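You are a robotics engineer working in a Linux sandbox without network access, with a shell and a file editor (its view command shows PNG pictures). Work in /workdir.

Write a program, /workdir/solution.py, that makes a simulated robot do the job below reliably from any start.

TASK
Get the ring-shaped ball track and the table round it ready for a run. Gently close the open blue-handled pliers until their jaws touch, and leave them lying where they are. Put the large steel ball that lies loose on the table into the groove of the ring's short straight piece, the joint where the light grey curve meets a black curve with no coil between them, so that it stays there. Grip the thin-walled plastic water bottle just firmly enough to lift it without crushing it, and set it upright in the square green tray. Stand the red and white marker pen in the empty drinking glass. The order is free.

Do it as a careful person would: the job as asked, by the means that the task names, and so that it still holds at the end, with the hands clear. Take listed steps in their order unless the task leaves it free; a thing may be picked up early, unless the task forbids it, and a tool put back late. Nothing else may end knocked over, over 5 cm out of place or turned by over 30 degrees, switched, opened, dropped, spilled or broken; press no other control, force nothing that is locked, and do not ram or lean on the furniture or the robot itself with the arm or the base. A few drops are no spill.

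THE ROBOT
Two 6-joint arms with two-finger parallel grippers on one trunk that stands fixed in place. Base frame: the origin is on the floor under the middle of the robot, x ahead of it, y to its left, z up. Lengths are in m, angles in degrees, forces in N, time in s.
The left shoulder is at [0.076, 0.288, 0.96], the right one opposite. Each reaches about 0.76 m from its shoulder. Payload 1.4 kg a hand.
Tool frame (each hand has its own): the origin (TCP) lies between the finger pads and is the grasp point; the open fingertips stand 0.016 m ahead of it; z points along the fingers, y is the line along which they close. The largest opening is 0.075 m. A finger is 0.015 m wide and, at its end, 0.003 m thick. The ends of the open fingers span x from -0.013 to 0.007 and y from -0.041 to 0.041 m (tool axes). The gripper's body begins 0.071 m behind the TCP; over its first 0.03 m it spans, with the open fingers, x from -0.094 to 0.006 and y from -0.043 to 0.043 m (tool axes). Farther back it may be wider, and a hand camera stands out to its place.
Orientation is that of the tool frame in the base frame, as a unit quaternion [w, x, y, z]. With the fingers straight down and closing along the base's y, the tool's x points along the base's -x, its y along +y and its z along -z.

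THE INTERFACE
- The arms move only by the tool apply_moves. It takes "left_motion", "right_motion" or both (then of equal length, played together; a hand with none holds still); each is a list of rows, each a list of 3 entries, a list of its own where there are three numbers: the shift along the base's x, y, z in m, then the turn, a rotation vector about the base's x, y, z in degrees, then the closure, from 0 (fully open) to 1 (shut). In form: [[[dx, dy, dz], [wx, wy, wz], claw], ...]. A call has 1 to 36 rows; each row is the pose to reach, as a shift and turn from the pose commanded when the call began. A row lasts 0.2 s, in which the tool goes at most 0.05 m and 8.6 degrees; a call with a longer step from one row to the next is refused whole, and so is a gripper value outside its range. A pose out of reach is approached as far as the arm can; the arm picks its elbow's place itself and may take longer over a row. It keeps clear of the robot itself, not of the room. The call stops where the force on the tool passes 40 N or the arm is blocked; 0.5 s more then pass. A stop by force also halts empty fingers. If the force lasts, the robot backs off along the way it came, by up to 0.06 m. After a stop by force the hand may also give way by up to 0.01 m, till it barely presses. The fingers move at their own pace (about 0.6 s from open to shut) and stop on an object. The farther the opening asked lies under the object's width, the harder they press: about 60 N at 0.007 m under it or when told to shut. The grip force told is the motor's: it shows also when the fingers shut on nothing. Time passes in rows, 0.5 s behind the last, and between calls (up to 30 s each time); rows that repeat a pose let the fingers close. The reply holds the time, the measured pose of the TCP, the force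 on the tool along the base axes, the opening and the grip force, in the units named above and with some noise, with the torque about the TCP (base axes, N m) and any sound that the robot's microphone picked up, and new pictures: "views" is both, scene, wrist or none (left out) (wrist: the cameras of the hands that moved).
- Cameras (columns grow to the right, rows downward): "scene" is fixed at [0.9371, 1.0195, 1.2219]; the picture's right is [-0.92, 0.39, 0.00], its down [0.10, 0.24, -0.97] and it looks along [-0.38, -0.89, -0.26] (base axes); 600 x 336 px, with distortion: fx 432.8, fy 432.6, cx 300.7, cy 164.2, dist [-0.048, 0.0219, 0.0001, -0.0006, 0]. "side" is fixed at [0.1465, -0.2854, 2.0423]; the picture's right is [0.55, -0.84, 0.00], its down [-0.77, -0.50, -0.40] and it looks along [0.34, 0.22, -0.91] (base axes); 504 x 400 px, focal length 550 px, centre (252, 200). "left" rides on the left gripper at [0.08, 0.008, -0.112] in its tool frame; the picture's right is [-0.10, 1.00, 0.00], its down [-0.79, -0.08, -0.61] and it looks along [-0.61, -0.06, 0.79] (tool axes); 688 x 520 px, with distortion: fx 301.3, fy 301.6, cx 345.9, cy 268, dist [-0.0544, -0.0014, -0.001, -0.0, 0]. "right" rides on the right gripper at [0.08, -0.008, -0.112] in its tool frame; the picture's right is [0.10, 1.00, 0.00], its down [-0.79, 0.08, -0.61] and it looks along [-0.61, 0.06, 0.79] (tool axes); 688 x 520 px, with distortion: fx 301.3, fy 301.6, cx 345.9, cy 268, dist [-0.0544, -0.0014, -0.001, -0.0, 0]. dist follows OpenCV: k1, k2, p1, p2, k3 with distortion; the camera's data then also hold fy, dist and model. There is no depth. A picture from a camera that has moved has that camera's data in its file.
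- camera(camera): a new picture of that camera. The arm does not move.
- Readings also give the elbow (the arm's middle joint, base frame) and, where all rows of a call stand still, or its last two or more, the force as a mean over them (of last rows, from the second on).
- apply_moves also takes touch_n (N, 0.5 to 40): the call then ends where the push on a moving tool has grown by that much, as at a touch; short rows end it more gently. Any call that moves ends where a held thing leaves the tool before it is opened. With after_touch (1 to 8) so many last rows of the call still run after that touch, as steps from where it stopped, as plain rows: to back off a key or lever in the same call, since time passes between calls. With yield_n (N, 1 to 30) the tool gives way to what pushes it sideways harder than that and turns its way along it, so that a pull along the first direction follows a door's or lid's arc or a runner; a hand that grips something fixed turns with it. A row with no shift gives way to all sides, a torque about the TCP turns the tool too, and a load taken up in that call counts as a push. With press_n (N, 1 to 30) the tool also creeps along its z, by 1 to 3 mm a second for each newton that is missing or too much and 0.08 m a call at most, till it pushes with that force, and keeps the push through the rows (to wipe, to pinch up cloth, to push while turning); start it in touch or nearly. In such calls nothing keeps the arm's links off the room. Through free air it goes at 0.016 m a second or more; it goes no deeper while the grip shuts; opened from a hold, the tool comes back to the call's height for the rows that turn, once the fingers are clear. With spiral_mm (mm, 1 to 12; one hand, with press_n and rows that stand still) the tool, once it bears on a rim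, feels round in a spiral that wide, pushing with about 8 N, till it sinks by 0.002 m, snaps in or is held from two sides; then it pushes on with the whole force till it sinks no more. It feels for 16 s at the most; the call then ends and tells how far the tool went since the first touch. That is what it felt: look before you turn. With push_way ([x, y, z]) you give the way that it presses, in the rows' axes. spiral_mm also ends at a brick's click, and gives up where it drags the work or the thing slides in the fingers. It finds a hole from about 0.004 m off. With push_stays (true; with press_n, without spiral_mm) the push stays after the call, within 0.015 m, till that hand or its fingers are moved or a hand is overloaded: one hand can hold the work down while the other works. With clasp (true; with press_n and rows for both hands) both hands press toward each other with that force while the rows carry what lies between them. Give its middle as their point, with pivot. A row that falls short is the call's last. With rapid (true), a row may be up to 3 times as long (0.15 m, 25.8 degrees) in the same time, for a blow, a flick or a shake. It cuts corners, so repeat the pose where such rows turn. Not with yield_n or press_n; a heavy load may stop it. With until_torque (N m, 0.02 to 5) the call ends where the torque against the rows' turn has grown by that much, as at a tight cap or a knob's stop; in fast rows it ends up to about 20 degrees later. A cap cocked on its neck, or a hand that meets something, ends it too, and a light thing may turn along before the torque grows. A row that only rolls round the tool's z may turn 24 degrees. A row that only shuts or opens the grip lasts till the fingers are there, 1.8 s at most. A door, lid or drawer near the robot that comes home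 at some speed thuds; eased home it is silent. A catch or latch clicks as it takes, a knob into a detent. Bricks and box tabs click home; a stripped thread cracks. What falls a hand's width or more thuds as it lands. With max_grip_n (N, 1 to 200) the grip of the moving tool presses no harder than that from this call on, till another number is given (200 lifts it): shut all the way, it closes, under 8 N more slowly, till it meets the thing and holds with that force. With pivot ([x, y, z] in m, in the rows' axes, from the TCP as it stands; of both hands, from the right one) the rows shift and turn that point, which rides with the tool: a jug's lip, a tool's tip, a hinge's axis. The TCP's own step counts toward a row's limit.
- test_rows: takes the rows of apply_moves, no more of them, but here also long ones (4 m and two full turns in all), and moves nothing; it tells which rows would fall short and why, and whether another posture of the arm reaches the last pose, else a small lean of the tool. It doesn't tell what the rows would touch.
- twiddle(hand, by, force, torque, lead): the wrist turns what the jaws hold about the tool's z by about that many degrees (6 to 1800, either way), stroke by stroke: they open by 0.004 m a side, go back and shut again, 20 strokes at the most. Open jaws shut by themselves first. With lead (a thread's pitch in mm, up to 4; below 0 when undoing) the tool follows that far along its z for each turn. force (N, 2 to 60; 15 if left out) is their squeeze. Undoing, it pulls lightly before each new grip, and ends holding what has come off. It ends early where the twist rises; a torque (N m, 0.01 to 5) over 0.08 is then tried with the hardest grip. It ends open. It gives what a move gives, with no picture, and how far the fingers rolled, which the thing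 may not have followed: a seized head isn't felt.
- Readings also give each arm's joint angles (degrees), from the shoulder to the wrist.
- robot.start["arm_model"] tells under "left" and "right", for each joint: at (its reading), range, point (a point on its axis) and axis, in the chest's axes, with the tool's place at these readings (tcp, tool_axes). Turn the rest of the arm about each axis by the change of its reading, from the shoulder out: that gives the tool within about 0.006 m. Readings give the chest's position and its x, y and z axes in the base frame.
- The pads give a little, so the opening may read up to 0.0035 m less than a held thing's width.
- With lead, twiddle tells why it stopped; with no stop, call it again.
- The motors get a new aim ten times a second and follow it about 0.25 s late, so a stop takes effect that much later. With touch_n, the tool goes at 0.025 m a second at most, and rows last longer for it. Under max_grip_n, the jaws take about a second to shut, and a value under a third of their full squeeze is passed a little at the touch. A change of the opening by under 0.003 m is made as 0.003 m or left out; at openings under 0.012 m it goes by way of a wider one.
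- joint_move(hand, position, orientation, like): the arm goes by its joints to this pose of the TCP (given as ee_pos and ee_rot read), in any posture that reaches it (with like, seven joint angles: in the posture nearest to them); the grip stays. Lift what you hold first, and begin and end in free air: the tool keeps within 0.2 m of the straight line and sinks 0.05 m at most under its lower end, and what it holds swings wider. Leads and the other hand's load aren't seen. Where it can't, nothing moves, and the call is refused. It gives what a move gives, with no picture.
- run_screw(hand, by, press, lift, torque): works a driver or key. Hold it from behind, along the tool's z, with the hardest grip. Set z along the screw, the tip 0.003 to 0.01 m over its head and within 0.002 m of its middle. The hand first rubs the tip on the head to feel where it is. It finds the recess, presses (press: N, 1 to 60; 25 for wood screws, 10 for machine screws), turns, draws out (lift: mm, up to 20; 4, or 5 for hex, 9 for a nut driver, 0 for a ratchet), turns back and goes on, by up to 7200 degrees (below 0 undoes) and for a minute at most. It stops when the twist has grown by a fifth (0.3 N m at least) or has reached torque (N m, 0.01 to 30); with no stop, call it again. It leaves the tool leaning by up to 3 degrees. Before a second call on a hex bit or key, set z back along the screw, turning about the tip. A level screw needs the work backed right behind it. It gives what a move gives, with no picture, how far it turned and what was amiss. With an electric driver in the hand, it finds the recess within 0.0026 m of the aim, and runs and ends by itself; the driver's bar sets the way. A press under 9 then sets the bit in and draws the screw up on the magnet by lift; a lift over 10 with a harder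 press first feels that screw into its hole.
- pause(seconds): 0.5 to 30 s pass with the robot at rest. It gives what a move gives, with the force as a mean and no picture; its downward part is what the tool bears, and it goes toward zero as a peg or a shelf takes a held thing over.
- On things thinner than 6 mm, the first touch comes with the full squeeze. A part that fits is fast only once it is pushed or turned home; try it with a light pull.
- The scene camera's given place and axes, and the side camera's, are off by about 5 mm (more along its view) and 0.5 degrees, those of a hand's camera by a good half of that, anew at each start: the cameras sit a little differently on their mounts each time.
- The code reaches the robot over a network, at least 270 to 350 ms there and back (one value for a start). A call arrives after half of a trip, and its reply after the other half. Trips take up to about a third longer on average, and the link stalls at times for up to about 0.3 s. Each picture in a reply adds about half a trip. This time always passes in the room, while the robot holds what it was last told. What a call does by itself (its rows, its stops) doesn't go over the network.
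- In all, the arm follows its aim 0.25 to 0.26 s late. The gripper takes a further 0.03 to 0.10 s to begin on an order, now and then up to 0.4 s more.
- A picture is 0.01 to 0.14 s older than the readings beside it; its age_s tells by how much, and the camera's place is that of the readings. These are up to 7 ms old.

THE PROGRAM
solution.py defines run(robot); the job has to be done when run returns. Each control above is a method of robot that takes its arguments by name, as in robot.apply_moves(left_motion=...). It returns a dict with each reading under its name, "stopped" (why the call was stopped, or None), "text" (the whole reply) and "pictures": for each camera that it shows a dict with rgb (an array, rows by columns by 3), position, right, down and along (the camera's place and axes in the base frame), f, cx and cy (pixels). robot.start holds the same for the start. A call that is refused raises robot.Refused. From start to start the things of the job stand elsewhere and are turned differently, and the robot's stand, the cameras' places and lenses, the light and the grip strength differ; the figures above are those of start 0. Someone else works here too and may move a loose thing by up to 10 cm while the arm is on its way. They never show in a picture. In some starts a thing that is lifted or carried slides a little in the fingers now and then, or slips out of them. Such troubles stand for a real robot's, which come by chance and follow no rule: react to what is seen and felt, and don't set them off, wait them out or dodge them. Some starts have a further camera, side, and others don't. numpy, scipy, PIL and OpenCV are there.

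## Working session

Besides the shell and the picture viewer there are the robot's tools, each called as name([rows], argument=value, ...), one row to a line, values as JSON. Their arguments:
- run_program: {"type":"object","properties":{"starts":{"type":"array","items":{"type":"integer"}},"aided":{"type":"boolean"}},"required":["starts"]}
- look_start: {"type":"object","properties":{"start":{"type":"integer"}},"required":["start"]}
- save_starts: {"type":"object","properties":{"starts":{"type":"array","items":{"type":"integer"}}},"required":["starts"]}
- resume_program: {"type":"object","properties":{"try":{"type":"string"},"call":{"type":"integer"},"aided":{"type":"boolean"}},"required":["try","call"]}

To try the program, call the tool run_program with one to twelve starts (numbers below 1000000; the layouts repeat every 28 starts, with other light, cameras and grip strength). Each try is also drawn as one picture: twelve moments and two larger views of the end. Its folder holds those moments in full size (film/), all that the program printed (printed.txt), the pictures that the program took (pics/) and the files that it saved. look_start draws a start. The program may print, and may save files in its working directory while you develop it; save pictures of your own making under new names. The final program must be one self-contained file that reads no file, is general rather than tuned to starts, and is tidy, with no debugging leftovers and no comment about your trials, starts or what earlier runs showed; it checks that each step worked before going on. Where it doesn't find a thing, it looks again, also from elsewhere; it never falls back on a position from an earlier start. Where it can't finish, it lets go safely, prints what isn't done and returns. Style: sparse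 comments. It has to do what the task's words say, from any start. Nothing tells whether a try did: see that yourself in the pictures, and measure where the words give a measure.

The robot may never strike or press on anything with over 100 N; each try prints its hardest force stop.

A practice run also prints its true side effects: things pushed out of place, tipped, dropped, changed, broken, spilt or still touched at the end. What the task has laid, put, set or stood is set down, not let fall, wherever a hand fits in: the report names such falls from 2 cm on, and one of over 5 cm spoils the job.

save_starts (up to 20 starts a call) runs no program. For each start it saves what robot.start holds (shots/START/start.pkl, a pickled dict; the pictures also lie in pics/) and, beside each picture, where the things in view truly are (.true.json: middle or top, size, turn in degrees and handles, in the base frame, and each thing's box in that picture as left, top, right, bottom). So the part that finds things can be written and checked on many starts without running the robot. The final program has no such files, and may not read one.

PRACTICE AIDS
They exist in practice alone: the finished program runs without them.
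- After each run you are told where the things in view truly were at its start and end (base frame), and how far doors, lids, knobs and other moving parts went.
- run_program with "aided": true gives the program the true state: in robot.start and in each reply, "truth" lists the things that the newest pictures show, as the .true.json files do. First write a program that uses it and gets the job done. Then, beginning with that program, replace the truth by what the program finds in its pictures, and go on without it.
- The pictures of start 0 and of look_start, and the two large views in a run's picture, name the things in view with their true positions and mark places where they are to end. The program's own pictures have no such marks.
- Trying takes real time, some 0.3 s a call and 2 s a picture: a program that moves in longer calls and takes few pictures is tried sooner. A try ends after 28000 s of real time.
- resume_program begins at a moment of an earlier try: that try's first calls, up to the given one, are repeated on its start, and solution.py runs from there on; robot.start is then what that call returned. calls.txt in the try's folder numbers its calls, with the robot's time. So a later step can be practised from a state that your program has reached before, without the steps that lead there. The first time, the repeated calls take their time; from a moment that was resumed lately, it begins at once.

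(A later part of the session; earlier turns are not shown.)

```bash
cd /workdir; cat src/c_see.py src/d_solids.py
```

```text
# ---------------------------------------------------------------- finding things

@dataclass
class Thing:
    at: np.ndarray
    yaw: float = 0.0
    score: float = 0.0
    opening: float = 0.0

    def point(self, x, y=0.0, z=0.0):
        return self.at + turn(2, self.yaw) @ [x, y, z]


def tint(view):
    """Log colours relative to the wood."""
    logs = np.log(cv2.GaussianBlur(view.rgb.astype(np.float32), (0, 0), 0.6) + 10)
    some = logs[::4, ::4][view.layer(unhidden)[::4, ::4] > 0]
    r, g, b = some.T
    wood = (r - g > 0.04) & (r - g < 0.35) & (g - b > 0.02) & (g - b < 0.5) & (g > 4.3) & (r < 5.55)
    usual = np.median(some[wood], 0) if wood.sum() > 300 else np.log([190, 155, 130], dtype=np.float32)
    return np.moveaxis(logs - usual, -1, 0)


def ramp(value, low, high):
    return np.clip((value - low) / (high - low), 0, 1)


def red(view):
    r, g, b = view.layer(tint)
    return ramp(r - g, 0.15, 0.5) * ramp(g - b, 0.45, 0.25)


def green(view):
    r, g, b = view.layer(tint)
    return ramp(g - r, 0.3, 0.7) * ramp(g - b, -0.2, -0.05)


def blue(view):
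    r, g, b = view.layer(tint)
    return ramp(b - g, 0.3, 0.7)


def yellow(view):
    r, g, b = view.layer(tint)
    return ramp(g - b, 0.2, 0.6) * ramp(g - r, 0.3, 0.18)


def pale(view):
    r, g, b = view.layer(tint)
    return ramp(b - r, 0.05, 0.35)


def black(view):
    return ramp(view.layer(tint)[1], -0.5, -1.0)


def grey(view):
    return view.layer(pale) * (1 - view.layer(black))


def solid(view):
    return np.maximum(view.layer(pale), view.layer(black))


def hairline(view):
    return ramp(cv2.morphologyEx(view.layer(tint)[1], cv2.MORPH_BLACKHAT, np.ones((7, 7), np.uint8)), 0.03, 0.3)


# A pattern is a list of (layer, height, weight, points): where, in the thing's own frame, the layer
# should show (weight above 0) or should not (weight below 0).

def beside(curve, *offsets):
    """The curve moved to its left by each offset."""
    left = unit(np.gradient(curve, axis=0))[:, ::-1] * [-1, 1]
    return np.concatenate([curve + offset * left for offset in offsets])


def edge(layer, height, curve, offsets, weight=1.0):
    """The layer shows to the left of the curve and not to its right."""
    return [(layer, height, side * weight, beside(curve, *side * np.array(offsets))) for side in (1, -1)]


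def stretch(x0, x1, y=0.0, count=8):
    return np.c_[np.linspace(x0, x1, count), np.full(count, y)]


def tray_pattern():
    sides = [stretch(-0.043, 0.043, -TRAY_HALF, 5) @ turn(2, a)[:2, :2] for a in (0, 90, 180, 270)]
    pattern = [(green, 0.01, 4, circle(0.035, 12)), (green, 0.01, -4, circle(0.085, 12))]
    return pattern + [part for z in (0, TRAY_TOP) for side in sides for part in edge(green, z, side, (0.001, 0.003))]


def bottle_pattern():
    pattern = [(yellow, BOTTLE_TOP - 0.009, 2, circle(0.008, 8)), (yellow, BOTTLE_TOP - 0.009, -2, circle(0.04))]
    for z in (BOTTLE_TOP, BOTTLE_TOP - 0.02):
        pattern += [(yellow, z, 1, circle(0.0135)), (yellow, z, -1, circle(0.0175))]
    return pattern


def glass_pattern():
    around = np.r_[circle(GLASS_RADIUS - 0.004, 40), circle(GLASS_RADIUS + 0.004, 40)]
    return [(hairline, GLASS_TOP, 1, circle(GLASS_RADIUS, 60)), (hairline, GLASS_TOP, -1, around)]


def ball_pattern():
    # The ball mirrors the wood in its lower part, so its pale patch lies above its middle.
    patch, around = np.r_[circle(0.002, 6), circle(0.004, 12)], np.r_[circle(0.009), circle(0.012), circle(0.017)]
    return [(pale, 0.0125, 1, patch), (solid, 0.0125, -2, around)]


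def pen_pattern():
    cap, barrel = stretch(0.026, 0.066), stretch(-0.056, 0.016)
    ends = grid([-0.072, 0.072, -0.075, 0.075], [-0.004, 0.004])
    return [(red, PEN_RADIUS, 3, beside(cap, -0.007, -0.003, 0.003, 0.007)),
            (red, PEN_RADIUS, -2, beside(cap, -0.014, -0.011, 0.011, 0.014)),
            (red, PEN_RADIUS, 1, grid([-0.066, -0.063], [-0.004, 0.004])), (red, PEN_RADIUS, -1, ends),
            (red, PEN_RADIUS, -1, grid([-0.057, 0.018], [-0.004, 0.004])),
            (grey, PEN_RADIUS, 2, beside(barrel, -0.006, -0.002, 0.002, 0.006)),
            (grey, PEN_RADIUS, -2, beside(barrel, -0.014, -0.011, 0.011, 0.014))]


def pliers_handles(opening):
    handle = HANDLE @ turn(2, opening / 2)[:2, :2]
    return handle, handle * [1, -1]


def pliers_pattern(opening):
    jaw = stretch(0.008, 0.034, 0.002) @ turn(2, -opening / 2)[:2, :2]
    jaws, around = np.r_[jaw, circle(0.005, 8)], np.r_[beside(jaw, 0.007), circle(0.011)[4:9]]
    pattern = [(solid, 0.006, weight, np.r_[points, points * [1, -1]]) for weight, points in ((1.5, jaws), (-1.5, around))]
    for handle in pliers_handles(opening):
        beyond = [2 * handle[0] - handle[1], 2.5 * handle[-1] - 1.5 * handle[-2]]
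        pattern += [(blue, 0.005, 1, beside(handle, -0.003, 0, 0.003)),
                    (blue, 0.005, -1, np.r_[beside(handle, -0.0075, 0.0075), beyond])]
    return pattern


def track(inward, part, arc=38):
    """A line along the groove, moved inward; the origin is the middle of the straight piece."""
    if part == "straight":
        return stretch(-STRAIGHT / 2, STRAIGHT / 2, inward, 4)
    angles = np.linspace(*{"black": (-90 - arc, -100), "grey": (-87, arc - 90)}[part], 8)
    centre = [-STRAIGHT / 2 if part == "black" else STRAIGHT / 2, CURVE_RADIUS]
    return centre + (CURVE_RADIUS - inward) * level(angles)[:, :2]


def ring_pattern():
    both = [np.concatenate([track(y, part, 60) for part in ("black", "straight", "grey")]) for y in (-0.055, 0.05)]
    joint = [grid(-STRAIGHT / 2 + side * np.array([0.003, 0.007, 0.012]), [-0.028, -0.02]) for side in (-1, 1)]
    return [(black, 0.045, 2, beside(track(-0.005, "black", 60), -0.02, 0, 0.015)), (solid, 0.035, -2, both[0]),
            (grey, 0.045, 2, beside(track(-0.005, "grey", 60), -0.02, 0, 0.015)), (solid, 0.035, -2, both[1]),
            (black, 0.048, 1, joint[0]), (black, 0.048, -1, joint[1])]


def groove_pattern():
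    """The corners of the track's cross-section are its outline from one side or another."""
    pattern = []
    for inward, height, side in TRACK_CORNERS:
        line = np.concatenate([track(inward, part) for part in ("black", "straight", "grey")])
        pattern += edge(solid, height, line[::side], (0.0008, 0.002))
    for inward, height in ((-0.028, 0.046), (-0.018, 0.055), (0.018, 0.044)):
        pattern += edge(black, height, grid([-STRAIGHT / 2], [inward - 0.003, inward + 0.003]), (0.001, 0.003, 0.006), 0.2)
    return pattern


def evidence(views, layer, points):
    """From -1 to 1, whether the layer shows at points given for each view; 0 where they are hidden."""
    total, count = 0, 0
    for view, own in zip(views, points):
        pixels = view.project(own).astype(np.float32)
        seen = cv2.remap(view.layer(unhidden), pixels, None, cv2.INTER_NEAREST)
        total = total + seen * (2 * cv2.remap(view.layer(layer), pixels, None, cv2.INTER_LINEAR) - 1)
        count = count + seen
    return total / (np.maximum(count, 1) + np.float32(0.05 * (len(views) - 1)))


def search(patterns, views, centre, reach, step, yaws, allowed=None):
    """The best fit within reach of the centre; patterns maps each opening to its pattern."""
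    margin = int(max(norm(part[3]).max() for pattern in patterns.values() for part in pattern) / step) + 2
    size = 2 * int(reach / step) + 1
    ticks = step * (np.arange(size + 2 * margin) - size // 2 - margin)
    plane = (centre + np.stack(np.broadcast_arrays(ticks[:, None], ticks, 0), -1)).astype(np.float32)
    places = plane[margin:-margin, margin:-margin]
    barred = 0 if allowed is None else 2 * ~allowed(places)
    maps, best = {}, Thing(centre, score=-9)
    for (opening, pattern), yaw in product(patterns.items(), yaws):
        scores = np.zeros((size, size), np.float32)
        for layer, height, weight, points in pattern:
            if (layer, height) not in maps:
                maps[layer, height] = evidence(views, layer, [plane + height * UP] * len(views))
            cells = np.round(points @ turn(2, yaw)[:2, :2].T / step).astype(int) + margin
            scores += weight / len(cells) * sum(maps[layer, height][i:i + size, j:j + size] for i, j in cells)
        scores = scores / sum(abs(part[2]) for part in pattern) - barred
        cell = np.unravel_index(scores.argmax(), scores.shape)
        if scores[cell] > best.score:
            best = Thing(places[cell].astype(float), float(yaw), float(scores[cell]), opening)
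    return best


def lid_ray(view, lid, within):
    """The ray to the bottle's lid, if it shows near the given place."""
    scale = view.focal[0] / norm(lid - view.at)
    _, _, stats, middles = cv2.connectedComponentsWithStats((view.layer(yellow) > 0.5).astype(np.uint8))
    lid_sized = np.abs(np.log(stats[:, 4] / (np.pi * (LID_RADIUS * scale) ** 2))) < 1
    misses = np.where(lid_sized, norm(middles - view.project(lid)), np.inf)
    return view.axes @ view.local_rays(middles[misses.argmin()])[0] if misses.min() < within * scale else None


def pen_scores(views, middles, axes):
    """How well pens with these middles and axes, either way round, fit the red in the pictures."""
    middles, axes = np.r_[middles, middles][:, None], np.r_[axes, -axes][:, None]
    sides = [unit(np.cross(axes, middles - view.at)) for view in views]
    parts = [part[2:] for part in pen_pattern() if part[0] is red]
    scores = sum(weight * evidence(views, red, [middles + on[:, :1] * axes + on[:, 1:] * side for side in sides]).mean(1)
                 for weight, on in parts)
    return scores.reshape(2, -1).max(0) / sum(abs(weight) for weight, _ in parts)


def find_standing_pen(views, glass):
    disc = grid(np.linspace(-0.03, 0.03, 11), np.linspace(-0.03, 0.03, 11), [0])
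    disc = disc[norm(disc) < 0.031]
    feet = np.repeat(disc, len(disc), 0) + glass.point(0, 0, GLASS_FLOOR + 0.004)
    axes = unit(np.tile(disc, (len(disc), 1)) + glass.point(0, 0, GLASS_TOP) - feet)
    scores = pen_scores(views, feet + PEN_HALF * axes, axes)
    return Thing(glass.at, bearing(axes[scores.argmax()]), scores.max()) if scores.max() > 0.3 else None


def find_seated_ball(views, ring):
    """The ball is a bright break in the dark band of the straight piece's groove."""
    places = ring.at + grid(np.linspace(-0.018, 0.018, 19), (-0.002, 0, 0.002, 0.004), [0.06]) @ turn(2, ring.yaw).T
    probes = places[:, None] + np.outer([-0.017, -0.014, -0.003, 0.003, 0.014, 0.017], level(ring.yaw))
    before, middle, behind = evidence(views, black, [probes] * len(views)).reshape(-1, 3, 2).mean(2).T
    scores = (np.minimum(before, behind) - middle) / 2
    return Thing(places[scores.argmax()] - BALL_RADIUS * UP, 0, scores.max()) if scores.max() > 0.65 else None


def tray_in_place(view, tray):
    """Whether green shows along the tray's edges wherever they are in sight."""
    edges = [stretch(-0.045, 0.045, 0.045, 10) @ turn(2, tray.yaw + a)[:2, :2] for a in (0, 90, 180, 270)]
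    points = np.array([tray.at + np.c_[edge, np.full(10, z)] for edge in edges for z in (0.004, TRAY_TOP - 0.003)])
    seen = evidence([view], green, [points])
    return np.sum(seen < -0.6) < 0.2 * np.sum(seen != 0)


@dataclass
class Kind:
    patterns: dict
    turns: float = 0
    least: float = 0.4
    least_close: float = 0.3
    fine: dict = None


KINDS = {
    "ring": Kind({0: ring_pattern()}, 360, 0.4, fine={0: groove_pattern()}),
    "tray": Kind({0: tray_pattern()}, 90, 0.3),
    "bottle": Kind({0: bottle_pattern()}, 0, 0.3),
    "glass": Kind({0: glass_pattern()}, 0, 0.2, 0.2),
    "pen": Kind({0: pen_pattern()}, 360, 0.45),
    "pliers": Kind({a: pliers_pattern(a) for a in (3, 14, 25)}, 360, 0.3,
                   fine={a: pliers_pattern(a) for a in range(-2, 33, 2)}),
    "ball": Kind({0: ball_pattern()}, 0, 0.62, 0.55),
}


def find(name, views, centre, reach, allowed=None):
    kind = KINDS[name]
    rough = search(kind.patterns, views, centre, reach, 0.003 if kind.turns else 0.0015,
                   np.arange(0, max(kind.turns, 1), 5), allowed)
    if rough.score < kind.least:
        return None
    yaws = rough.yaw + (np.arange(-5, 5.1, 0.5) if kind.turns else np.zeros(1))
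    thing = search(kind.fine or kind.patterns, views, rough.at, 0.009, 0.0006, yaws)
    thing.score = rough.score
    return thing


def find_close(name, view, old):
    """A thing as a close view shows it near its known place, if it does."""
    kind = KINDS[name]
    yaws = old.yaw + (np.arange(-8, 8.1, 1) if kind.turns else np.zeros(1))
    new = search(kind.fine or kind.patterns, [view], old.at, 0.012, 0.0008, yaws)
    if name == "pen":  # its ends may lie outside the picture
        new.at -= level(new.yaw) * ((new.at - old.at) @ level(new.yaw))
    return new if new.score > kind.least_close else None


# ---------------------------------------------------------------- obstacles

# The robot is covered by balls (x, y, z, radius); a solid is a function that gives the distance to it.
FINGER = np.array([[x, radius, z, radius]
                   for z, back, radius in ((0.014, -0.007, 0.002), (0.007, -0.012, 0.002), (-0.003, -0.02, 0.003),
                                           (-0.015, -0.032, 0.004), (-0.029, -0.05, 0.007), (-0.046, -0.082, 0.012))
                   for x in np.linspace(back + radius, 0.007 - radius, 3 if z > -0.01 else 4)])
PALM = np.r_[grid(np.linspace(-0.082, -0.006, 4), np.linspace(-0.038, 0.038, 4), [-0.073], [0.015]),
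             grid([-0.044], [0], [-0.1, -0.125, -0.15, -0.175], [0.032]), [[-0.083, 0, -0.098, 0.02]],
             grid([0.02, 0.05], [0], [-0.13], [0.015]), grid([0.086], [-0.008, 0.008], [-0.12], [0.019])]
UPPER_ARM_BALLS = grid([0], [0], [0.1, 0.18, 0.264], [0.05])
FOREARM_BALLS = np.r_[grid([0.05, 0.1, 0.15, 0.2], [0], [0.06], [0.042]), [[0.245, 0, 0.06, 0.04]]]
WRIST_BALLS = np.array([[0, 0, -0.074, 0.038], [0.065, 0, -0.074, 0.036], [0.04, 0, -0.03, 0.03]])
LOADS = {
    None: np.zeros((0, 4)),
    "ball": np.array([[0, 0, BALL_RADIUS, BALL_RADIUS]]),
    "pen": grid(np.linspace(PEN_RADIUS - PEN_HALF, PEN_HALF - PEN_RADIUS, 11), [0], [PEN_RADIUS], [PEN_RADIUS]),
    "bottle": np.r_[np.c_[circle(0.026, 10), np.full((10, 2), 0.006)], grid([0], [0], np.arange(0.033, 0.13, 0.024), [0.033]),
                    [[0, 0, 0.16, 0.025], [0, 0, 0.198, 0.02]]],
}


def moved(balls, p, r):
    centres = p[..., None, :] + balls[:, :3] @ inverted(r)
    return np.concatenate([centres, np.broadcast_to(balls[:, 3:], centres.shape[:-1] + (1,))], -1)


def finger_balls(gap):
    one = FINGER + [0, gap / 2, 0, 0]
    return np.r_[one, one * [1, -1, 1, 1]]


def post(a, b, radius, height, wall=None):
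    """An upright solid around the line from a to b on the table; hollow if its wall's thickness is given."""
    def distance(points):
        along, offset = (b - a)[:2], (points - a)[..., :2]
        share = np.clip(offset @ along / (along @ along + 1e-12), 0, 1)
        side = norm(offset - share[..., None] * along) - radius
        side = side if wall is None else np.abs(side + wall / 2) - wall / 2
        above = points[..., 2] - a[2] - height
        return np.where((side > 0) & (above > 0), np.hypot(side, above), np.maximum(side, above))

    return distance


def track_solid(ring):
    corners = np.array(TRACK_CORNERS)[:, :2]
    normals = unit(np.diff(corners, axis=0))[:, ::-1] * [-1, 1]

    def distance(points):
        local = (points - ring.point(0, CURVE_RADIUS + STRAIGHT / 2)) @ turn(2, ring.yaw)
        inward = CURVE_RADIUS - norm(np.maximum(np.abs(local[..., :2]) - STRAIGHT / 2, 0))
        section = np.stack([inward, local[..., 2]], -1)
        return (section @ normals.T - np.sum(corners[:-1] * normals, 1)).max(-1)

    return distance


def solids_of(name, thing):
    point, at = thing.point, thing.at
    if name == "ring":
        reach = CURVE_RADIUS + STRAIGHT / 2
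        coils = [point(-reach, reach), point(reach, reach), point(0, 2 * reach)]
        return [track_solid(thing), post(point(0, reach), point(0, reach), 0.11, 0.07),
                post(point(-0.031, -0.013), point(-0.031, -0.02), 0.007, 0.073),
                post(point(-0.031, 0.019), point(-0.031, 0.019), 0.007, 0.06)] + [post(c, c, 0.045, 0.08) for c in coils]
    if name == "tray":
        corners = [point(*corner) for corner in (TRAY_HALF - 0.002) * np.array([[1, 1], [1, -1], [-1, -1], [-1, 1]])]
        return [post(corners[k - 1], corners[k], 0.002, TRAY_TOP) for k in range(4)]
    if name == "bottle":
        return [post(at, at, radius, height) for radius, height in ((BOTTLE_RADIUS, 0.14), (0.027, 0.17), (0.018, BOTTLE_TOP))]
    if name == "glass":
        return [post(at, at, GLASS_RADIUS + 0.001, GLASS_TOP, wall=0.004)]
    if name == "pen":
        return [post(point(-0.06), point(0.06), PEN_RADIUS, 2 * PEN_RADIUS)]
    if name == "standing pen":
        return [post(point(0.02), point(0.05), 0.014, 0.135)]
    if name in ("ball", "seated ball"):
        return [post(at, at, BALL_RADIUS, 2 * BALL_RADIUS)]
    handles = [[point(*handle[k]) for k in (0, 4, 7, -1)] for handle in pliers_handles(thing.opening)]
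    return [post(at, point(0.034), 0.01, 0.008)] + [post(h[k], h[k + 1], 0.005, 0.01) for h in handles for k in range(3)]


def balls_solid(balls):
    def distance(points):
        squares = np.sum(points**2, -1)[..., None] - 2 * points @ balls[:, :3].T + np.sum(balls[:, :3] ** 2, 1)
        return (np.sqrt(np.abs(squares)) - balls[:, 3]).min(-1)

    return distance


def clearance(balls, solids):
    return np.min([(solid(balls[..., :3]) - balls[..., 3]).min(-1) for solid in solids], 0)
```

```bash
cd /workdir; cat dev/y5.py dev/build.sh dev/rec.py dev/guard.py dev/lib.py dev/calls.py dev/leads.py dev/z1.py; ls runs | tail -30
```

```text
WATCHDOG=3300
_main=run
def run(robot):
    import traceback
    b=Rec(robot); notes=[]; pr=print
    def note(*a): notes.append((len(b.log),' '.join(map(str,a))))
    globals()['print']=lambda *a:(note(*a),pr(len(b.log),*a))
    def wrap(o,name,after):
        f=getattr(o,name)
        def g(s,*a,**k):
            b.tag={'calibrate':'view','look_round':'round'}[name]; f(s,*a,**k); after(s)
        setattr(o,name,g)
    def cal(job):
        C=job.calibration; note('support',round(C.support),'table',round(C.table,4),[np.round(C.errors[h][:6],1).tolist() for h in HANDS])
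        pickle.dump((C.errors,C.table,[(v.at,v.axes) for v in C.views]),open('cal.pkl','wb'))
    rounds=[]
    def rnd(job):
        note('round',{k[:8]:round(float(t.score),2) for k,t in job.things.items()},'open',job.things.get('pliers',Thing(0)).opening)
        rounds.append((len(b.log),{k:dict(vars(t),at=t.at.copy()) for k,t in job.things.items()}))
    wrap(Job,'calibrate',cal); wrap(Job,'look_round',rnd)
    for step,(done,do) in list(STEPS.items()):
        def g(job,do=do):
            b.tag=do.__name__; note('>',b.tag); do(job)
        STEPS[step]=(done,g)
    for name in ('bottle_slid','pen_slid','tray_in_place','turn_pen'):
        def g(*a,f=globals()[name],name=name):
            out=f(*a)
            if bool(out)!=(name=='tray_in_place'): print('  ',name,out)
            return out
        globals()[name]=g
    fa=Job.find_again
    def g(s,name,w): fa(s,name,w); print('   found again',name)
    Job.find_again=g
    db=Job.doubt
    def g3(s,name): out=db(s,name); print('   doubt',name,out); return out
    Job.doubt=g3
    loc=Calibration.locate; poses=[]
    def g2(s,v): loc(s,v); poses.append((len(b.log)-1,v.at,v.axes,v.errors,v.support,v.in_front))
    Calibration.locate=g2
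    try: _main(b)
    except BaseException: traceback.print_exc()
    finally:
        pr('stops',[(k,d['stopped'].split(': ')[1][4:16]) for k,d in enumerate(b.log) if d.get('stopped')])
        b.save(); pickle.dump(dict(notes=notes,rounds=rounds,poses=poses),open('notes.pkl','wb')); pr('t',b.last.get('time'))
#!/bin/bash
# usage: dev/build.sh dev/main.py
cd /workdir; cat src/*.py dev/rec.py "$@" dev/guard.py > solution.py; python3 -c "import ast;ast.parse(open('/workdir/solution.py').read())" && echo built

import pickle
class Rec:
    def __init__(s,robot):
        s.r=robot; s.Refused=robot.Refused; s.start=robot.start; s.log=[]; s.tag='start'; s.last=robot.start; s.keep('start',{},robot.start)
    def keep(s,name,args,rep):
        if 'left_ee_pos' in rep: s.last=rep
        d={k:v for k,v in s.last.items() if k.startswith(('left_','right_'))}
        d.update({k:v for k,v in rep.items() if k!='pictures'})
        d['pictures']={c:{k:(v if k!='rgb' else cv2.imencode('.png',v[...,::-1])[1]) for k,v in P.items()} for c,P in (rep.get('pictures') or {}).items() if c in HANDS}
        d['tag']=s.tag; d['call']=name; d['args']=args; s.log.append(d); return rep
    def __getattr__(s,name):
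        return lambda **k: s.keep(name,k,getattr(s.r,name)(**k))
    def save(s): pickle.dump(s.log,open('log.pkl','wb'))

_run=run
def run(robot):
    import signal, faulthandler
    def boom(*a): raise TimeoutError('watchdog')
    try:
        signal.signal(signal.SIGALRM,boom); signal.alarm(WATCHDOG)
    except Exception as e: print('no alarm',e)
    try: faulthandler.dump_traceback_later(WATCHDOG+60,exit=True)
    except Exception as e: print('no faulthandler',e)
    try: _run(robot)
    finally:
        try: signal.alarm(0); faulthandler.cancel_dump_traceback_later()
        except Exception: pass
import sys,glob,pickle,json,time,os
sys.path.insert(0,'/workdir/dev')
from mont import mont
for _f in sorted(glob.glob('/workdir/src/*.py')): exec(compile(open(_f).read(),_f,'exec'))
np.set_printoptions(precision=4,suppress=True,linewidth=170)
def load(run):
    L=pickle.load(open(f'/workdir/runs/{run}/log.pkl','rb')); out=[]; T={}
    for d in L:
        for c,P in d['pictures'].items():
            if c in HANDS:
                P=dict(P); P['rgb']=cv2.imdecode(P['rgb'],1)[...,::-1]; v=View(c,P,d); v.tag=d['tag']; v.rep=d; out.append(v)
        for t in d.get('truth',[]): T.setdefault(t['name']+('_top' if 'top' in t else ''),t)
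    return out,T,L
def scene(run):
    Vs,T,L=load(run); Vs=[v for v in Vs if v.tag=='view']; E,table,P=pickle.load(open(f'/workdir/dev/{run}.cal2','rb'))
    for v,(a,r) in zip(Vs,P): v.at,v.axes,v.errors=a,r,E[v.hand]
    return Vs,T,table
RUNS=['006_start0']+[f'008_start{n}' for n in (2,5,6,7,11,16,17,18,21)]
def calib(run,Vs):
    E,table,P=pickle.load(open(f'/workdir/runs/{run}/cal.pkl','rb'))
    C=Calibration.__new__(Calibration); C.errors,C.table,C.views=E,table,[v for v in Vs if v.tag=='view'][-14:]
    for v,(a,r) in zip(C.views,P): v.at,v.axes,v.errors=a,r,E[v.hand]
    return C
def draw(v,pts,im=None,col=(0,0,255),s=1):
    im=cv2.resize(v.rgb[...,::-1],None,fx=s,fy=s,interpolation=cv2.INTER_CUBIC) if im is None else im
    for u in v.project(np.array(pts)): 
        if u[0]>-900: cv2.circle(im,tuple(np.round((u+.5)*s-.5).astype(int)),1,col,-1)
    return im
def located(run):
    Vs,T,L=load(run); C=calib(run,Vs); V=[v for v in Vs if v.tag not in('view','start')]; o=pickle.load(open('/workdir/dev/012.loc','rb'))[run]
    for v,p in zip(V,o['V']): v.at,v.axes,v.errors,v.support=p
    f=lambda d:{k:Thing(**t) for k,t in d.items() if t}
    return V,C,f(o['th']),f(o['th2']),T,L
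def crop(v,point,half=.03,size=200):
    u=v.project(np.array([point]))[0]; s=half*v.focal[0]/norm(point-v.at)
    M=np.array([[2*s/size,0,u[0]-s],[0,2*s/size,u[1]-s]])
    return cv2.warpAffine(v.rgb[...,::-1],M,(size,size),flags=cv2.INTER_CUBIC|cv2.WARP_INVERSE_MAP)
def opened(run):
    "views by call number (with the poses the program gave them), notes, things at each round, log"
    L=pickle.load(open(f'/workdir/runs/{run}/log.pkl','rb')); N=pickle.load(open(f'/workdir/runs/{run}/notes.pkl','rb')); V={}
    for k,at,axes,errors,support,front in N['poses']:
        d=L[k]; (c,P),=d['pictures'].items(); P=dict(P); P['rgb']=cv2.imdecode(P['rgb'],1)[...,::-1]
        v=View(c,P,d,front); v.at,v.axes,v.errors,v.support,v.tag,v.k=at,axes,errors,support,d['tag'],k; V[k]=v
    return V,N['notes'],[(k,{n:Thing(**t) for n,t in T.items()}) for k,T in N['rounds']],L
def things_at(R,k): return [T for n,T in R if n<=k][-1]
def truth_at(L,k,name):
    for d in L[k::-1]:
        for t in d.get('truth',[]):
            if t['name']==name and 'centre' in t: return t
exec(open('/workdir/dev/lib.py').read())
L=pickle.load(open(f'/workdir/runs/{sys.argv[1]}/log.pkl','rb'))
a,b=int(sys.argv[2]),int(sys.argv[3]); h=None; names=sys.argv[4:]
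for k,d in enumerate(L):
    A=d['args']; h=next((x for x in HANDS if x+'_motion' in A),A.get('hand',A.get('camera',h)))
    if not a<=k<b or h is None or d['call']=='pause': continue
    rows=A.get(h+'_motion',[]); tr=[t for t in d.get('truth',[]) if any(t['name'].startswith(n) for n in names)]
    print(k,d['call'][:5],h[0],'t%.0f'%d.get('time',0),len(rows) or '',np.round(np.array(rows[-1][0])*1e3,1) if rows else '','p',np.round(np.array(d[h+'_ee_pos'])*1e3,1),'g%.1f/%.0f'%(d[h+'_finger_gap']*1e3,d[h+'_grip_force']),'F',np.round(d[h+'_wrist_force']).astype(int),d.get('stopped') or '',[(t.get('centre',t.get('top')),t.get('now',t.get('tilt',t.get('yaw')))) for t in tr] or '', 'SOUND' if 'heard' in d.get('text','') or 'sound' in d.get('text','') else '')
exec(open('/workdir/dev/lib.py').read())
run,a,b=sys.argv[1],int(sys.argv[2]),int(sys.argv[3])
L=pickle.load(open(f'/workdir/runs/{run}/log.pkl','rb')); cmd={h:from_reading(h,L[0][h+'_joint angles']) for h in HANDS}
for k,d in enumerate(L):
    A=d['args']
    if d['call']=='joint_move': cmd[A['hand']]=from_reading(A['hand'],A['like'])
    for h in HANDS:
        if h+'_motion' in A:
            s,w,c=A[h+'_motion'][-1]; p,r=forward(h,cmd[h]); cmd[h]=inverse(h,p+s,rotmat(np.radians(w))@r); q=from_reading(h,d[h+'_joint angles'])
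            (pc,rc),(pm,rm)=forward(h,cmd[h]),forward(h,q)
            if a<=k<b and (len(sys.argv)<5 or h[0]==sys.argv[4]): print(k,h[0],len(A[h+'_motion']),'shift',np.round(np.array(s)*1e3),'q',np.round(q,1),'lead',np.round(cmd[h]-q,1),'mm %.0f deg %.1f'%(norm(pc-pm)*1e3,np.degrees(norm(rotvec(rc@rm.T)))),'F',np.round(d[h+'_wrist_force']),(d.get('stopped') or '')[30:55])
            if d.get('stopped'): cmd[h]=q
WATCHDOG=900
def run(robot):
    def show(tag,rep):
        b=[t for t in rep['truth'] if 'bottle' in t['name'] and 'centre' in t]
        print(tag,'t',rep['time'],np.round(np.array(rep['right_ee_pos'])*1e3).astype(int),np.round(from_reading('right',rep['right_joint angles'])[1:4],1),'F',np.round(rep['right_wrist_force']).astype(int),b[0]['centre'][2] if b else '',(rep['stopped'] or '')[8:55]); return rep
    def mv(tag,zs,**o): return show(tag,robot.apply_moves(right_motion=[[[0,0,z/1000],[0,0,0],1.0] for z in zs],**o))
    mv('slow',np.linspace(0,100,37)[1:])
    for n in range(12):
        if mv('dn%d'%n,[-1.5,-3])['stopped']: break
    show('pause',robot.pause(seconds=1)); show('pause',robot.pause(seconds=1))
    for n in range(14):
        if mv('up%d'%n,[3,6])['stopped']: break
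    show('pause',robot.pause(seconds=1))
    show('open',robot.apply_moves(right_motion=[[[0,0,0],[0,0,0],0.0]]*5))
008_start2
008_start21
008_start3
008_start5
008_start6
008_start7
009_start3
010_start3
011_start1
012_start2
012_start4
012_start5
013_start2
014_start5
015_start112
015_start115
015_start119
015_start122
015_start126
015_start133
016_start115
017_start115
018_start115
018_start119
018_start123
018_start128
018_start129
018_start130
018_start133
018_start140
```

```bash
cd /workdir; export OMP_NUM_THREADS=1; cat runs/018_start115/printed.txt | head -50; python3 dev/leads.py 018_start115 180 285 r
```

```text
203 set the bottle in the tray: the bottle does not come to stand in the tray
272    tray_in_place False
272    doubt tray True
278    found again tray
282    tray_in_place False
282    doubt tray False
345    turn_pen True
407 stand the pen in the glass: the right arm stopped in row 5 (right hand): the arm was blocked; the commanded pose is now the measured one
437 all done
stops [(197, 'arm was bloc'), (198, 'arm was bloc'), (199, 'arm was bloc'), (200, 'arm was bloc'), (201, 'arm was bloc'), (202, 'arm was bloc'), (206, 'arm was bloc'), (211, 'arm was bloc'), (406, 'arm was bloc'), (408, 'arm was bloc')]
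t 1114.0
185 r 11 shift [21. 15. -5.] q [ 15.2  55.8  79.  -41.1  -1.5  -2.4] lead [ 0.2  0.9 -0.5  0.5  0.1 -0.2] mm 9 deg 0.9 F [-6. -3.  2.] 
189 r 12 shift [24.  5.  1.] q [ 15.1  61.1  67.9 -35.4  -1.5  -2.4] lead [ 0.3  0.9 -0.5  0.4 -0.4 -0.2] mm 9 deg 0.9 F [-7. -2.  2.] 
193 r 12 shift [20.  6.  0.] q [ 15.3  66.6  57.  -30.1  -2.   -2.5] lead [ 0.2  1.1 -1.1  0.9 -0.3 -0.1] mm 8 deg 0.9 F [-9. -3.  2.] 
195 r 4 shift [0. 0. 0.] q [ 15.3  66.8  56.5 -29.5  -2.3  -2.4] lead [ 0.2  0.9 -0.6  0.3 -0.  -0.2] mm 8 deg 0.7 F [-5. -2.  1.] 
196 r 4 shift [0. 0. 0.] q [ 15.3  66.8  56.5 -29.6  -2.3  -2.4] lead [ 0.2  0.9 -0.6  0.4 -0.  -0.2] mm 8 deg 0.8 F [-5. -3.  2.] 
197 r 17 shift [-17.  -4.  86.] q [ 15.2  58.6  64.2 -20.9  -2.4  -2.5] lead [ 0.3 -3.4 -0.9 -6.7  0.1 -0.1] mm 77 deg 11.0 F [-1.  0. -1.] : the arm was blocked; th
198 r 21 shift [-38. -11.  56.] q [ 15.3  48.4  85.6 -34.2  -2.6  -2.4] lead [-0.1 -3.2  0.6 -5.7 -0.1 -0.2] mm 55 deg 8.3 F [-0. -0. -1.] : the arm was blocked; th
199 r 13 shift [-33.  -9.  35.] q [ 15.3  41.9  99.1 -41.1  -2.6  -2.5] lead [-0.  -2.7  0.4 -3.6  0.  -0.1] mm 40 deg 5.9 F [-1.  0. -3.] : the arm was blocked; th
200 r 9 shift [-15.  -4.  35.] q [ 15.6  38.8 105.7 -45.1  -2.8  -2.4] lead [-0.3 -2.4  0.2 -3.   0.2 -0.2] mm 36 deg 5.3 F [-2. -1. -1.]  the arm was blocked; the
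201 r 9 shift [-13.  -4.  34.] q [ 15.6  36.3 111.2 -48.1  -2.8  -2.3] lead [-0.  -2.3  0.1 -3.5  0.  -0.2] mm 37 deg 5.7 F [-1. -0. -2.]  the arm was blocked; the
202 r 10 shift [-12.  -5.  33.] q [ 15.6  33.9 116.4 -51.6  -2.9  -2.3] lead [-0.2 -2.2  0.  -2.8  0.2  0. ] mm 33 deg 5.0 F [-0.  1. -2.] : the arm was blocked; th
204 r 14 shift [67. 35. 30.] q [ 16.8  42.9  94.6 -36.1  -2.9  -1.9] lead [ 0.1 -0.2 -1.2 -3.   0.4 -0.5] mm 25 deg 4.5 F [-8. -3. -2.] 
205 r 14 shift [37.  9.  3.] q [ 16.8  51.2  82.8 -36.5  -3.7  -2.4] lead [ 0.3 -0.4 -1.1 -2.9 -0.5 -0.4] mm 26 deg 4.5 F [-11.  -3.  -1.] 
206 r 5 shift [-2.  2.  1.] q [ 17.1  51.7  83.4 -38.   -4.2  -2.6] lead [ 0.3 -0.6 -0.1 -5.6 -0.2 -0.7] mm 32 deg 6.4 F [-0.  0. -0.]  the arm was blocked; the
207 r 9 shift [  6.   3. -11.] q [ 17.1  53.9  83.1 -43.5  -3.9  -2.2] lead [-0.   1.2 -0.3 -0.3  0.4  0.1] mm 11 deg 0.8 F [-5. -2.  2.] 
209 r 12 shift [ -7.  -2. -40.] q [ 17.   55.   82.2 -44.2  -3.8  -2.3] lead [0.1 2.3 0.3 4.7 0.3 0.3] mm 49 deg 7.3 F [-4. -1.  3.] 
210 r 4 shift [0. 0. 0.] q [ 17.   56.1  82.2 -41.2  -3.4  -2. ] lead [ 0.1  1.2  0.3  1.7 -0.1 -0. ] mm 24 deg 3.2 F [0. 0. 2.] 
211 r 16 shift [-67. -18.  13.] q [ 17.4  45.1 106.8 -53.   -4.2  -2.7] lead [ 0.1 -0.7  0.1  0.7  0.  -0.4] mm 3 deg 0.4 F [ 0.  0. -0.] : the arm was blocked; th
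212 r 4 shift [0. 0. 0.] q [ 17.4  45.1 106.8 -53.   -4.2  -2.7] lead [-0. -0.  0.  0.  0.  0.] mm 0 deg 0.0 F [ 0. -0. -0.] 
215 r 14 shift [ -75. -187.   56.] q [ -1.   22.6 100.2  10.7  -1.7  -1.2] lead [-0.3 -0.6 -1.1  1.   0.1  0.1] mm 10 deg 0.7 F [ 2.  1. -2.] 
216 r 14 shift [-249.  -77.  101.] q [-19.8   0.3  91.1  76.5   0.2   0.4] lead [-0.3 -0.9  0.6 -0.1  0.3 -0.1] mm 3 deg 0.6 F [3. 0. 2.] 
231 r 20 shift [177. 112.   4.] q [ 12.4  20.7  71.8  63.8 -15.5  49.9] lead [ 0.3  0.7 -0.2 -0.1 -0.2  0.4] mm 4 deg 0.8 F [-0. -1.  0.] 
232 r 20 shift [ 41. 325.  16.] q [ 48.   43.   49.5  50.9 -32.5 104.5] lead [ 0.3  0.8 -0.3 -0.4 -0.5  0.6] mm 5 deg 0.9 F [-6. -8. -4.] 
235 r 19 shift [-20. -61. -43.] q [ 39.   40.5  51.1  55.5 -13.8  37.7] lead [-0.2 -1.   0.4 -0.2  0.3 -0.5] mm 7 deg 1.1 F [3. 4. 1.] 
236 r 19 shift [-32.   1.  -1.] q [ 29.9  37.   53.6  60.    4.8 -29.2] lead [-0.2 -0.8  0.2 -0.2  0.3 -0.3] mm 6 deg 1.0 F [7. 5. 3.] 
237 r 19 shift [13. -4. 51.] q [ 21.   33.8  56.2  63.7  22.8 -94.6] lead [-0.2 -0.6 -0.2  0.4  0.6 -0.6] mm 7 deg 0.9 F [4. 2. 2.] 
240 r 19 shift [-180. -374.  -24.] q [-20.2  -0.2  91.5  76.2   0.1   0.3] lead [ 0.  -0.5  0.3  0.1 -0.4  0.1] mm 2 deg 0.4 F [ 4. -0.  2.] 
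241 r 24 shift [ 261.  302. -105.] q [ 36.7  40.6 101.5 -41.4 -67.2 -31.1] lead [ 0.3  0.6  0.4  0.2 -0.3 -0.8] mm 8 deg 0.5 F [2. 0. 0.] 
242 r 5 shift [ 48.  11. -42.] q [ 33.9  50.1  89.1 -33.  -57.8 -25.6] lead [-0.3  1.1 -0.8  0.4  0.4  0.6] mm 8 deg 1.2 F [-5. -3.  1.] 
248 r 7 shift [ 23. -12.  -2.] q [ 31.5  53.6  83.7 -32.1 -55.9 -23.1] lead [-0.3  0.8 -0.9  0.7  0.1  0. ] mm 6 deg 0.7 F [-10.  -5.   3.] 
253 r 6 shift [ 22. -12.   3.] q [ 29.3  55.8  78.6 -30.8 -54.1 -22.5] lead [-0.3  1.2 -0.9  0.7  0.1  0.4] mm 9 deg 1.3 F [-6. -3.  2.] 
257 r 7 shift [ 19. -11.  -1.] q [ 27.2  58.8  73.  -28.5 -52.4 -21. ] lead [-0.1  1.2 -0.8  0.1 -0.   0.6] mm 8 deg 1.0 F [-7. -3.  2.] 
259 r 2 shift [-1.  5.  2.] q [ 27.4  59.3  72.6 -28.7 -52.5 -20.5] lead [ 0.2  0.7 -0.4 -0.4 -0.3  0.2] mm 4 deg 0.2 F [ 1. -0.  1.] 
261 r 3 shift [-1. -0. 10.] q [ 27.4  59.3  72.9 -29.3 -52.7 -21.2] lead [ 0.2 -0.7  0.1 -0.1 -0.1 -0.1] mm 7 deg 0.7 F [-2. -2. -1.] 
263 r 4 shift [0. 0. 0.] q [ 27.4  59.3  72.9 -29.5 -52.5 -21.2] lead [ 0.2 -0.7  0.1  0.1 -0.3 -0.1] mm 7 deg 0.6 F [4. 2. 0.] 
264 r 4 shift [0. 0. 0.] q [ 27.4  59.3  72.9 -29.5 -52.5 -21.2] lead [ 0.2 -0.7  0.1  0.1 -0.3 -0.1] mm 7 deg 0.6 F [ 4.  3. -1.] 
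265 r 14 shift [-14.   9.  64.] q [ 28.8  52.5  76.1 -24.4 -53.  -22. ] lead [ 0.3 -2.5 -0.1 -2.3 -1.2 -0.2] mm 35 deg 5.2 F [ 8.  5. -5.] 
268 r 14 shift [-45. -53.  -1.] q [ 26.3  39.5 100.3 -36.4 -50.9 -20.7] lead [-0.3 -2.  -0.2 -3.7 -0.1  0.5] mm 33 deg 5.5 F [ 7.  4. -6.] 
269 r 14 shift [-62. -66.   2.] q [ 21.8  25.6 124.5 -49.  -46.8 -18.3] lead [-0.3 -1.9 -0.2 -3.6 -0.3  0.6] mm 29 deg 5.3 F [ 4.  3. -5.] 
282 r 7 shift [  2.  -5. -29.] q [ 21.2  28.7 125.2 -53.1 -46.8 -17.8] lead [-0.1 -0.3 -0.4 -3.7 -0.7  0.5] mm 18 deg 4.1 F [-1.  1. -0.] 
284 r 9 shift [  0.   1. -28.] q [ 21.3  33.7 125.7 -59.2 -46.9 -17.8] lead [-0.1 -0.2 -0.4 -2.9 -0.6  0.5] mm 14 deg 3.2 F [-0.  0.  0.] 
```

```bash
cd /workdir; export OMP_NUM_THREADS=1; cat dev/t_block.py
```

```text
exec(open('/workdir/dev/lib.py').read())
for run in sys.argv[1:]:
    try: L=pickle.load(open(f'/workdir/runs/{run}/log.pkl','rb'))
    except Exception as e: continue
    cmd={h:from_reading(h,L[0][h+'_joint angles']) for h in HANDS}
    for k,d in enumerate(L):
        A=d['args']
        if d['call']=='joint_move': cmd[A['hand']]=from_reading(A['hand'],A['like'])
        for h in HANDS:
            if h+'_motion' in A:
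                q0=from_reading(h,L[k-1][h+'_joint angles']); pm0,rm0=forward(h,q0)
                s,w,c=A[h+'_motion'][-1]; p,r=forward(h,cmd[h]); cmd[h]=inverse(h,p+s,rotmat(np.radians(w))@r); q=from_reading(h,d[h+'_joint angles'])
                (pc,rc),(pm,rm)=forward(h,cmd[h]),forward(h,q)
                if norm(pc-pm)>.022 or d.get('stopped'):
                    print(run[4:],k,h[0],len(A[h+'_motion']),'cmd',np.round(np.array(s)*1e3).astype(int),'got',np.round((pm-pm0)*1e3).astype(int),'lead %.0f>%.0f'%(norm(p-pm0)*1e3,norm(pc-pm)*1e3),'deg %.1f'%np.degrees(norm(rotvec(rc@rm.T))),'F',np.round(d[h+'_wrist_force'],1),'|F| %.1f'%norm(np.array(d[h+'_wrist_force'])),'T',np.round(d[h+'_wrist_torque'],2),(d.get('stopped') or '')[8:18]+(d.get('stopped') or '')[31:55])
                if d.get('stopped'): cmd[h]=q
```

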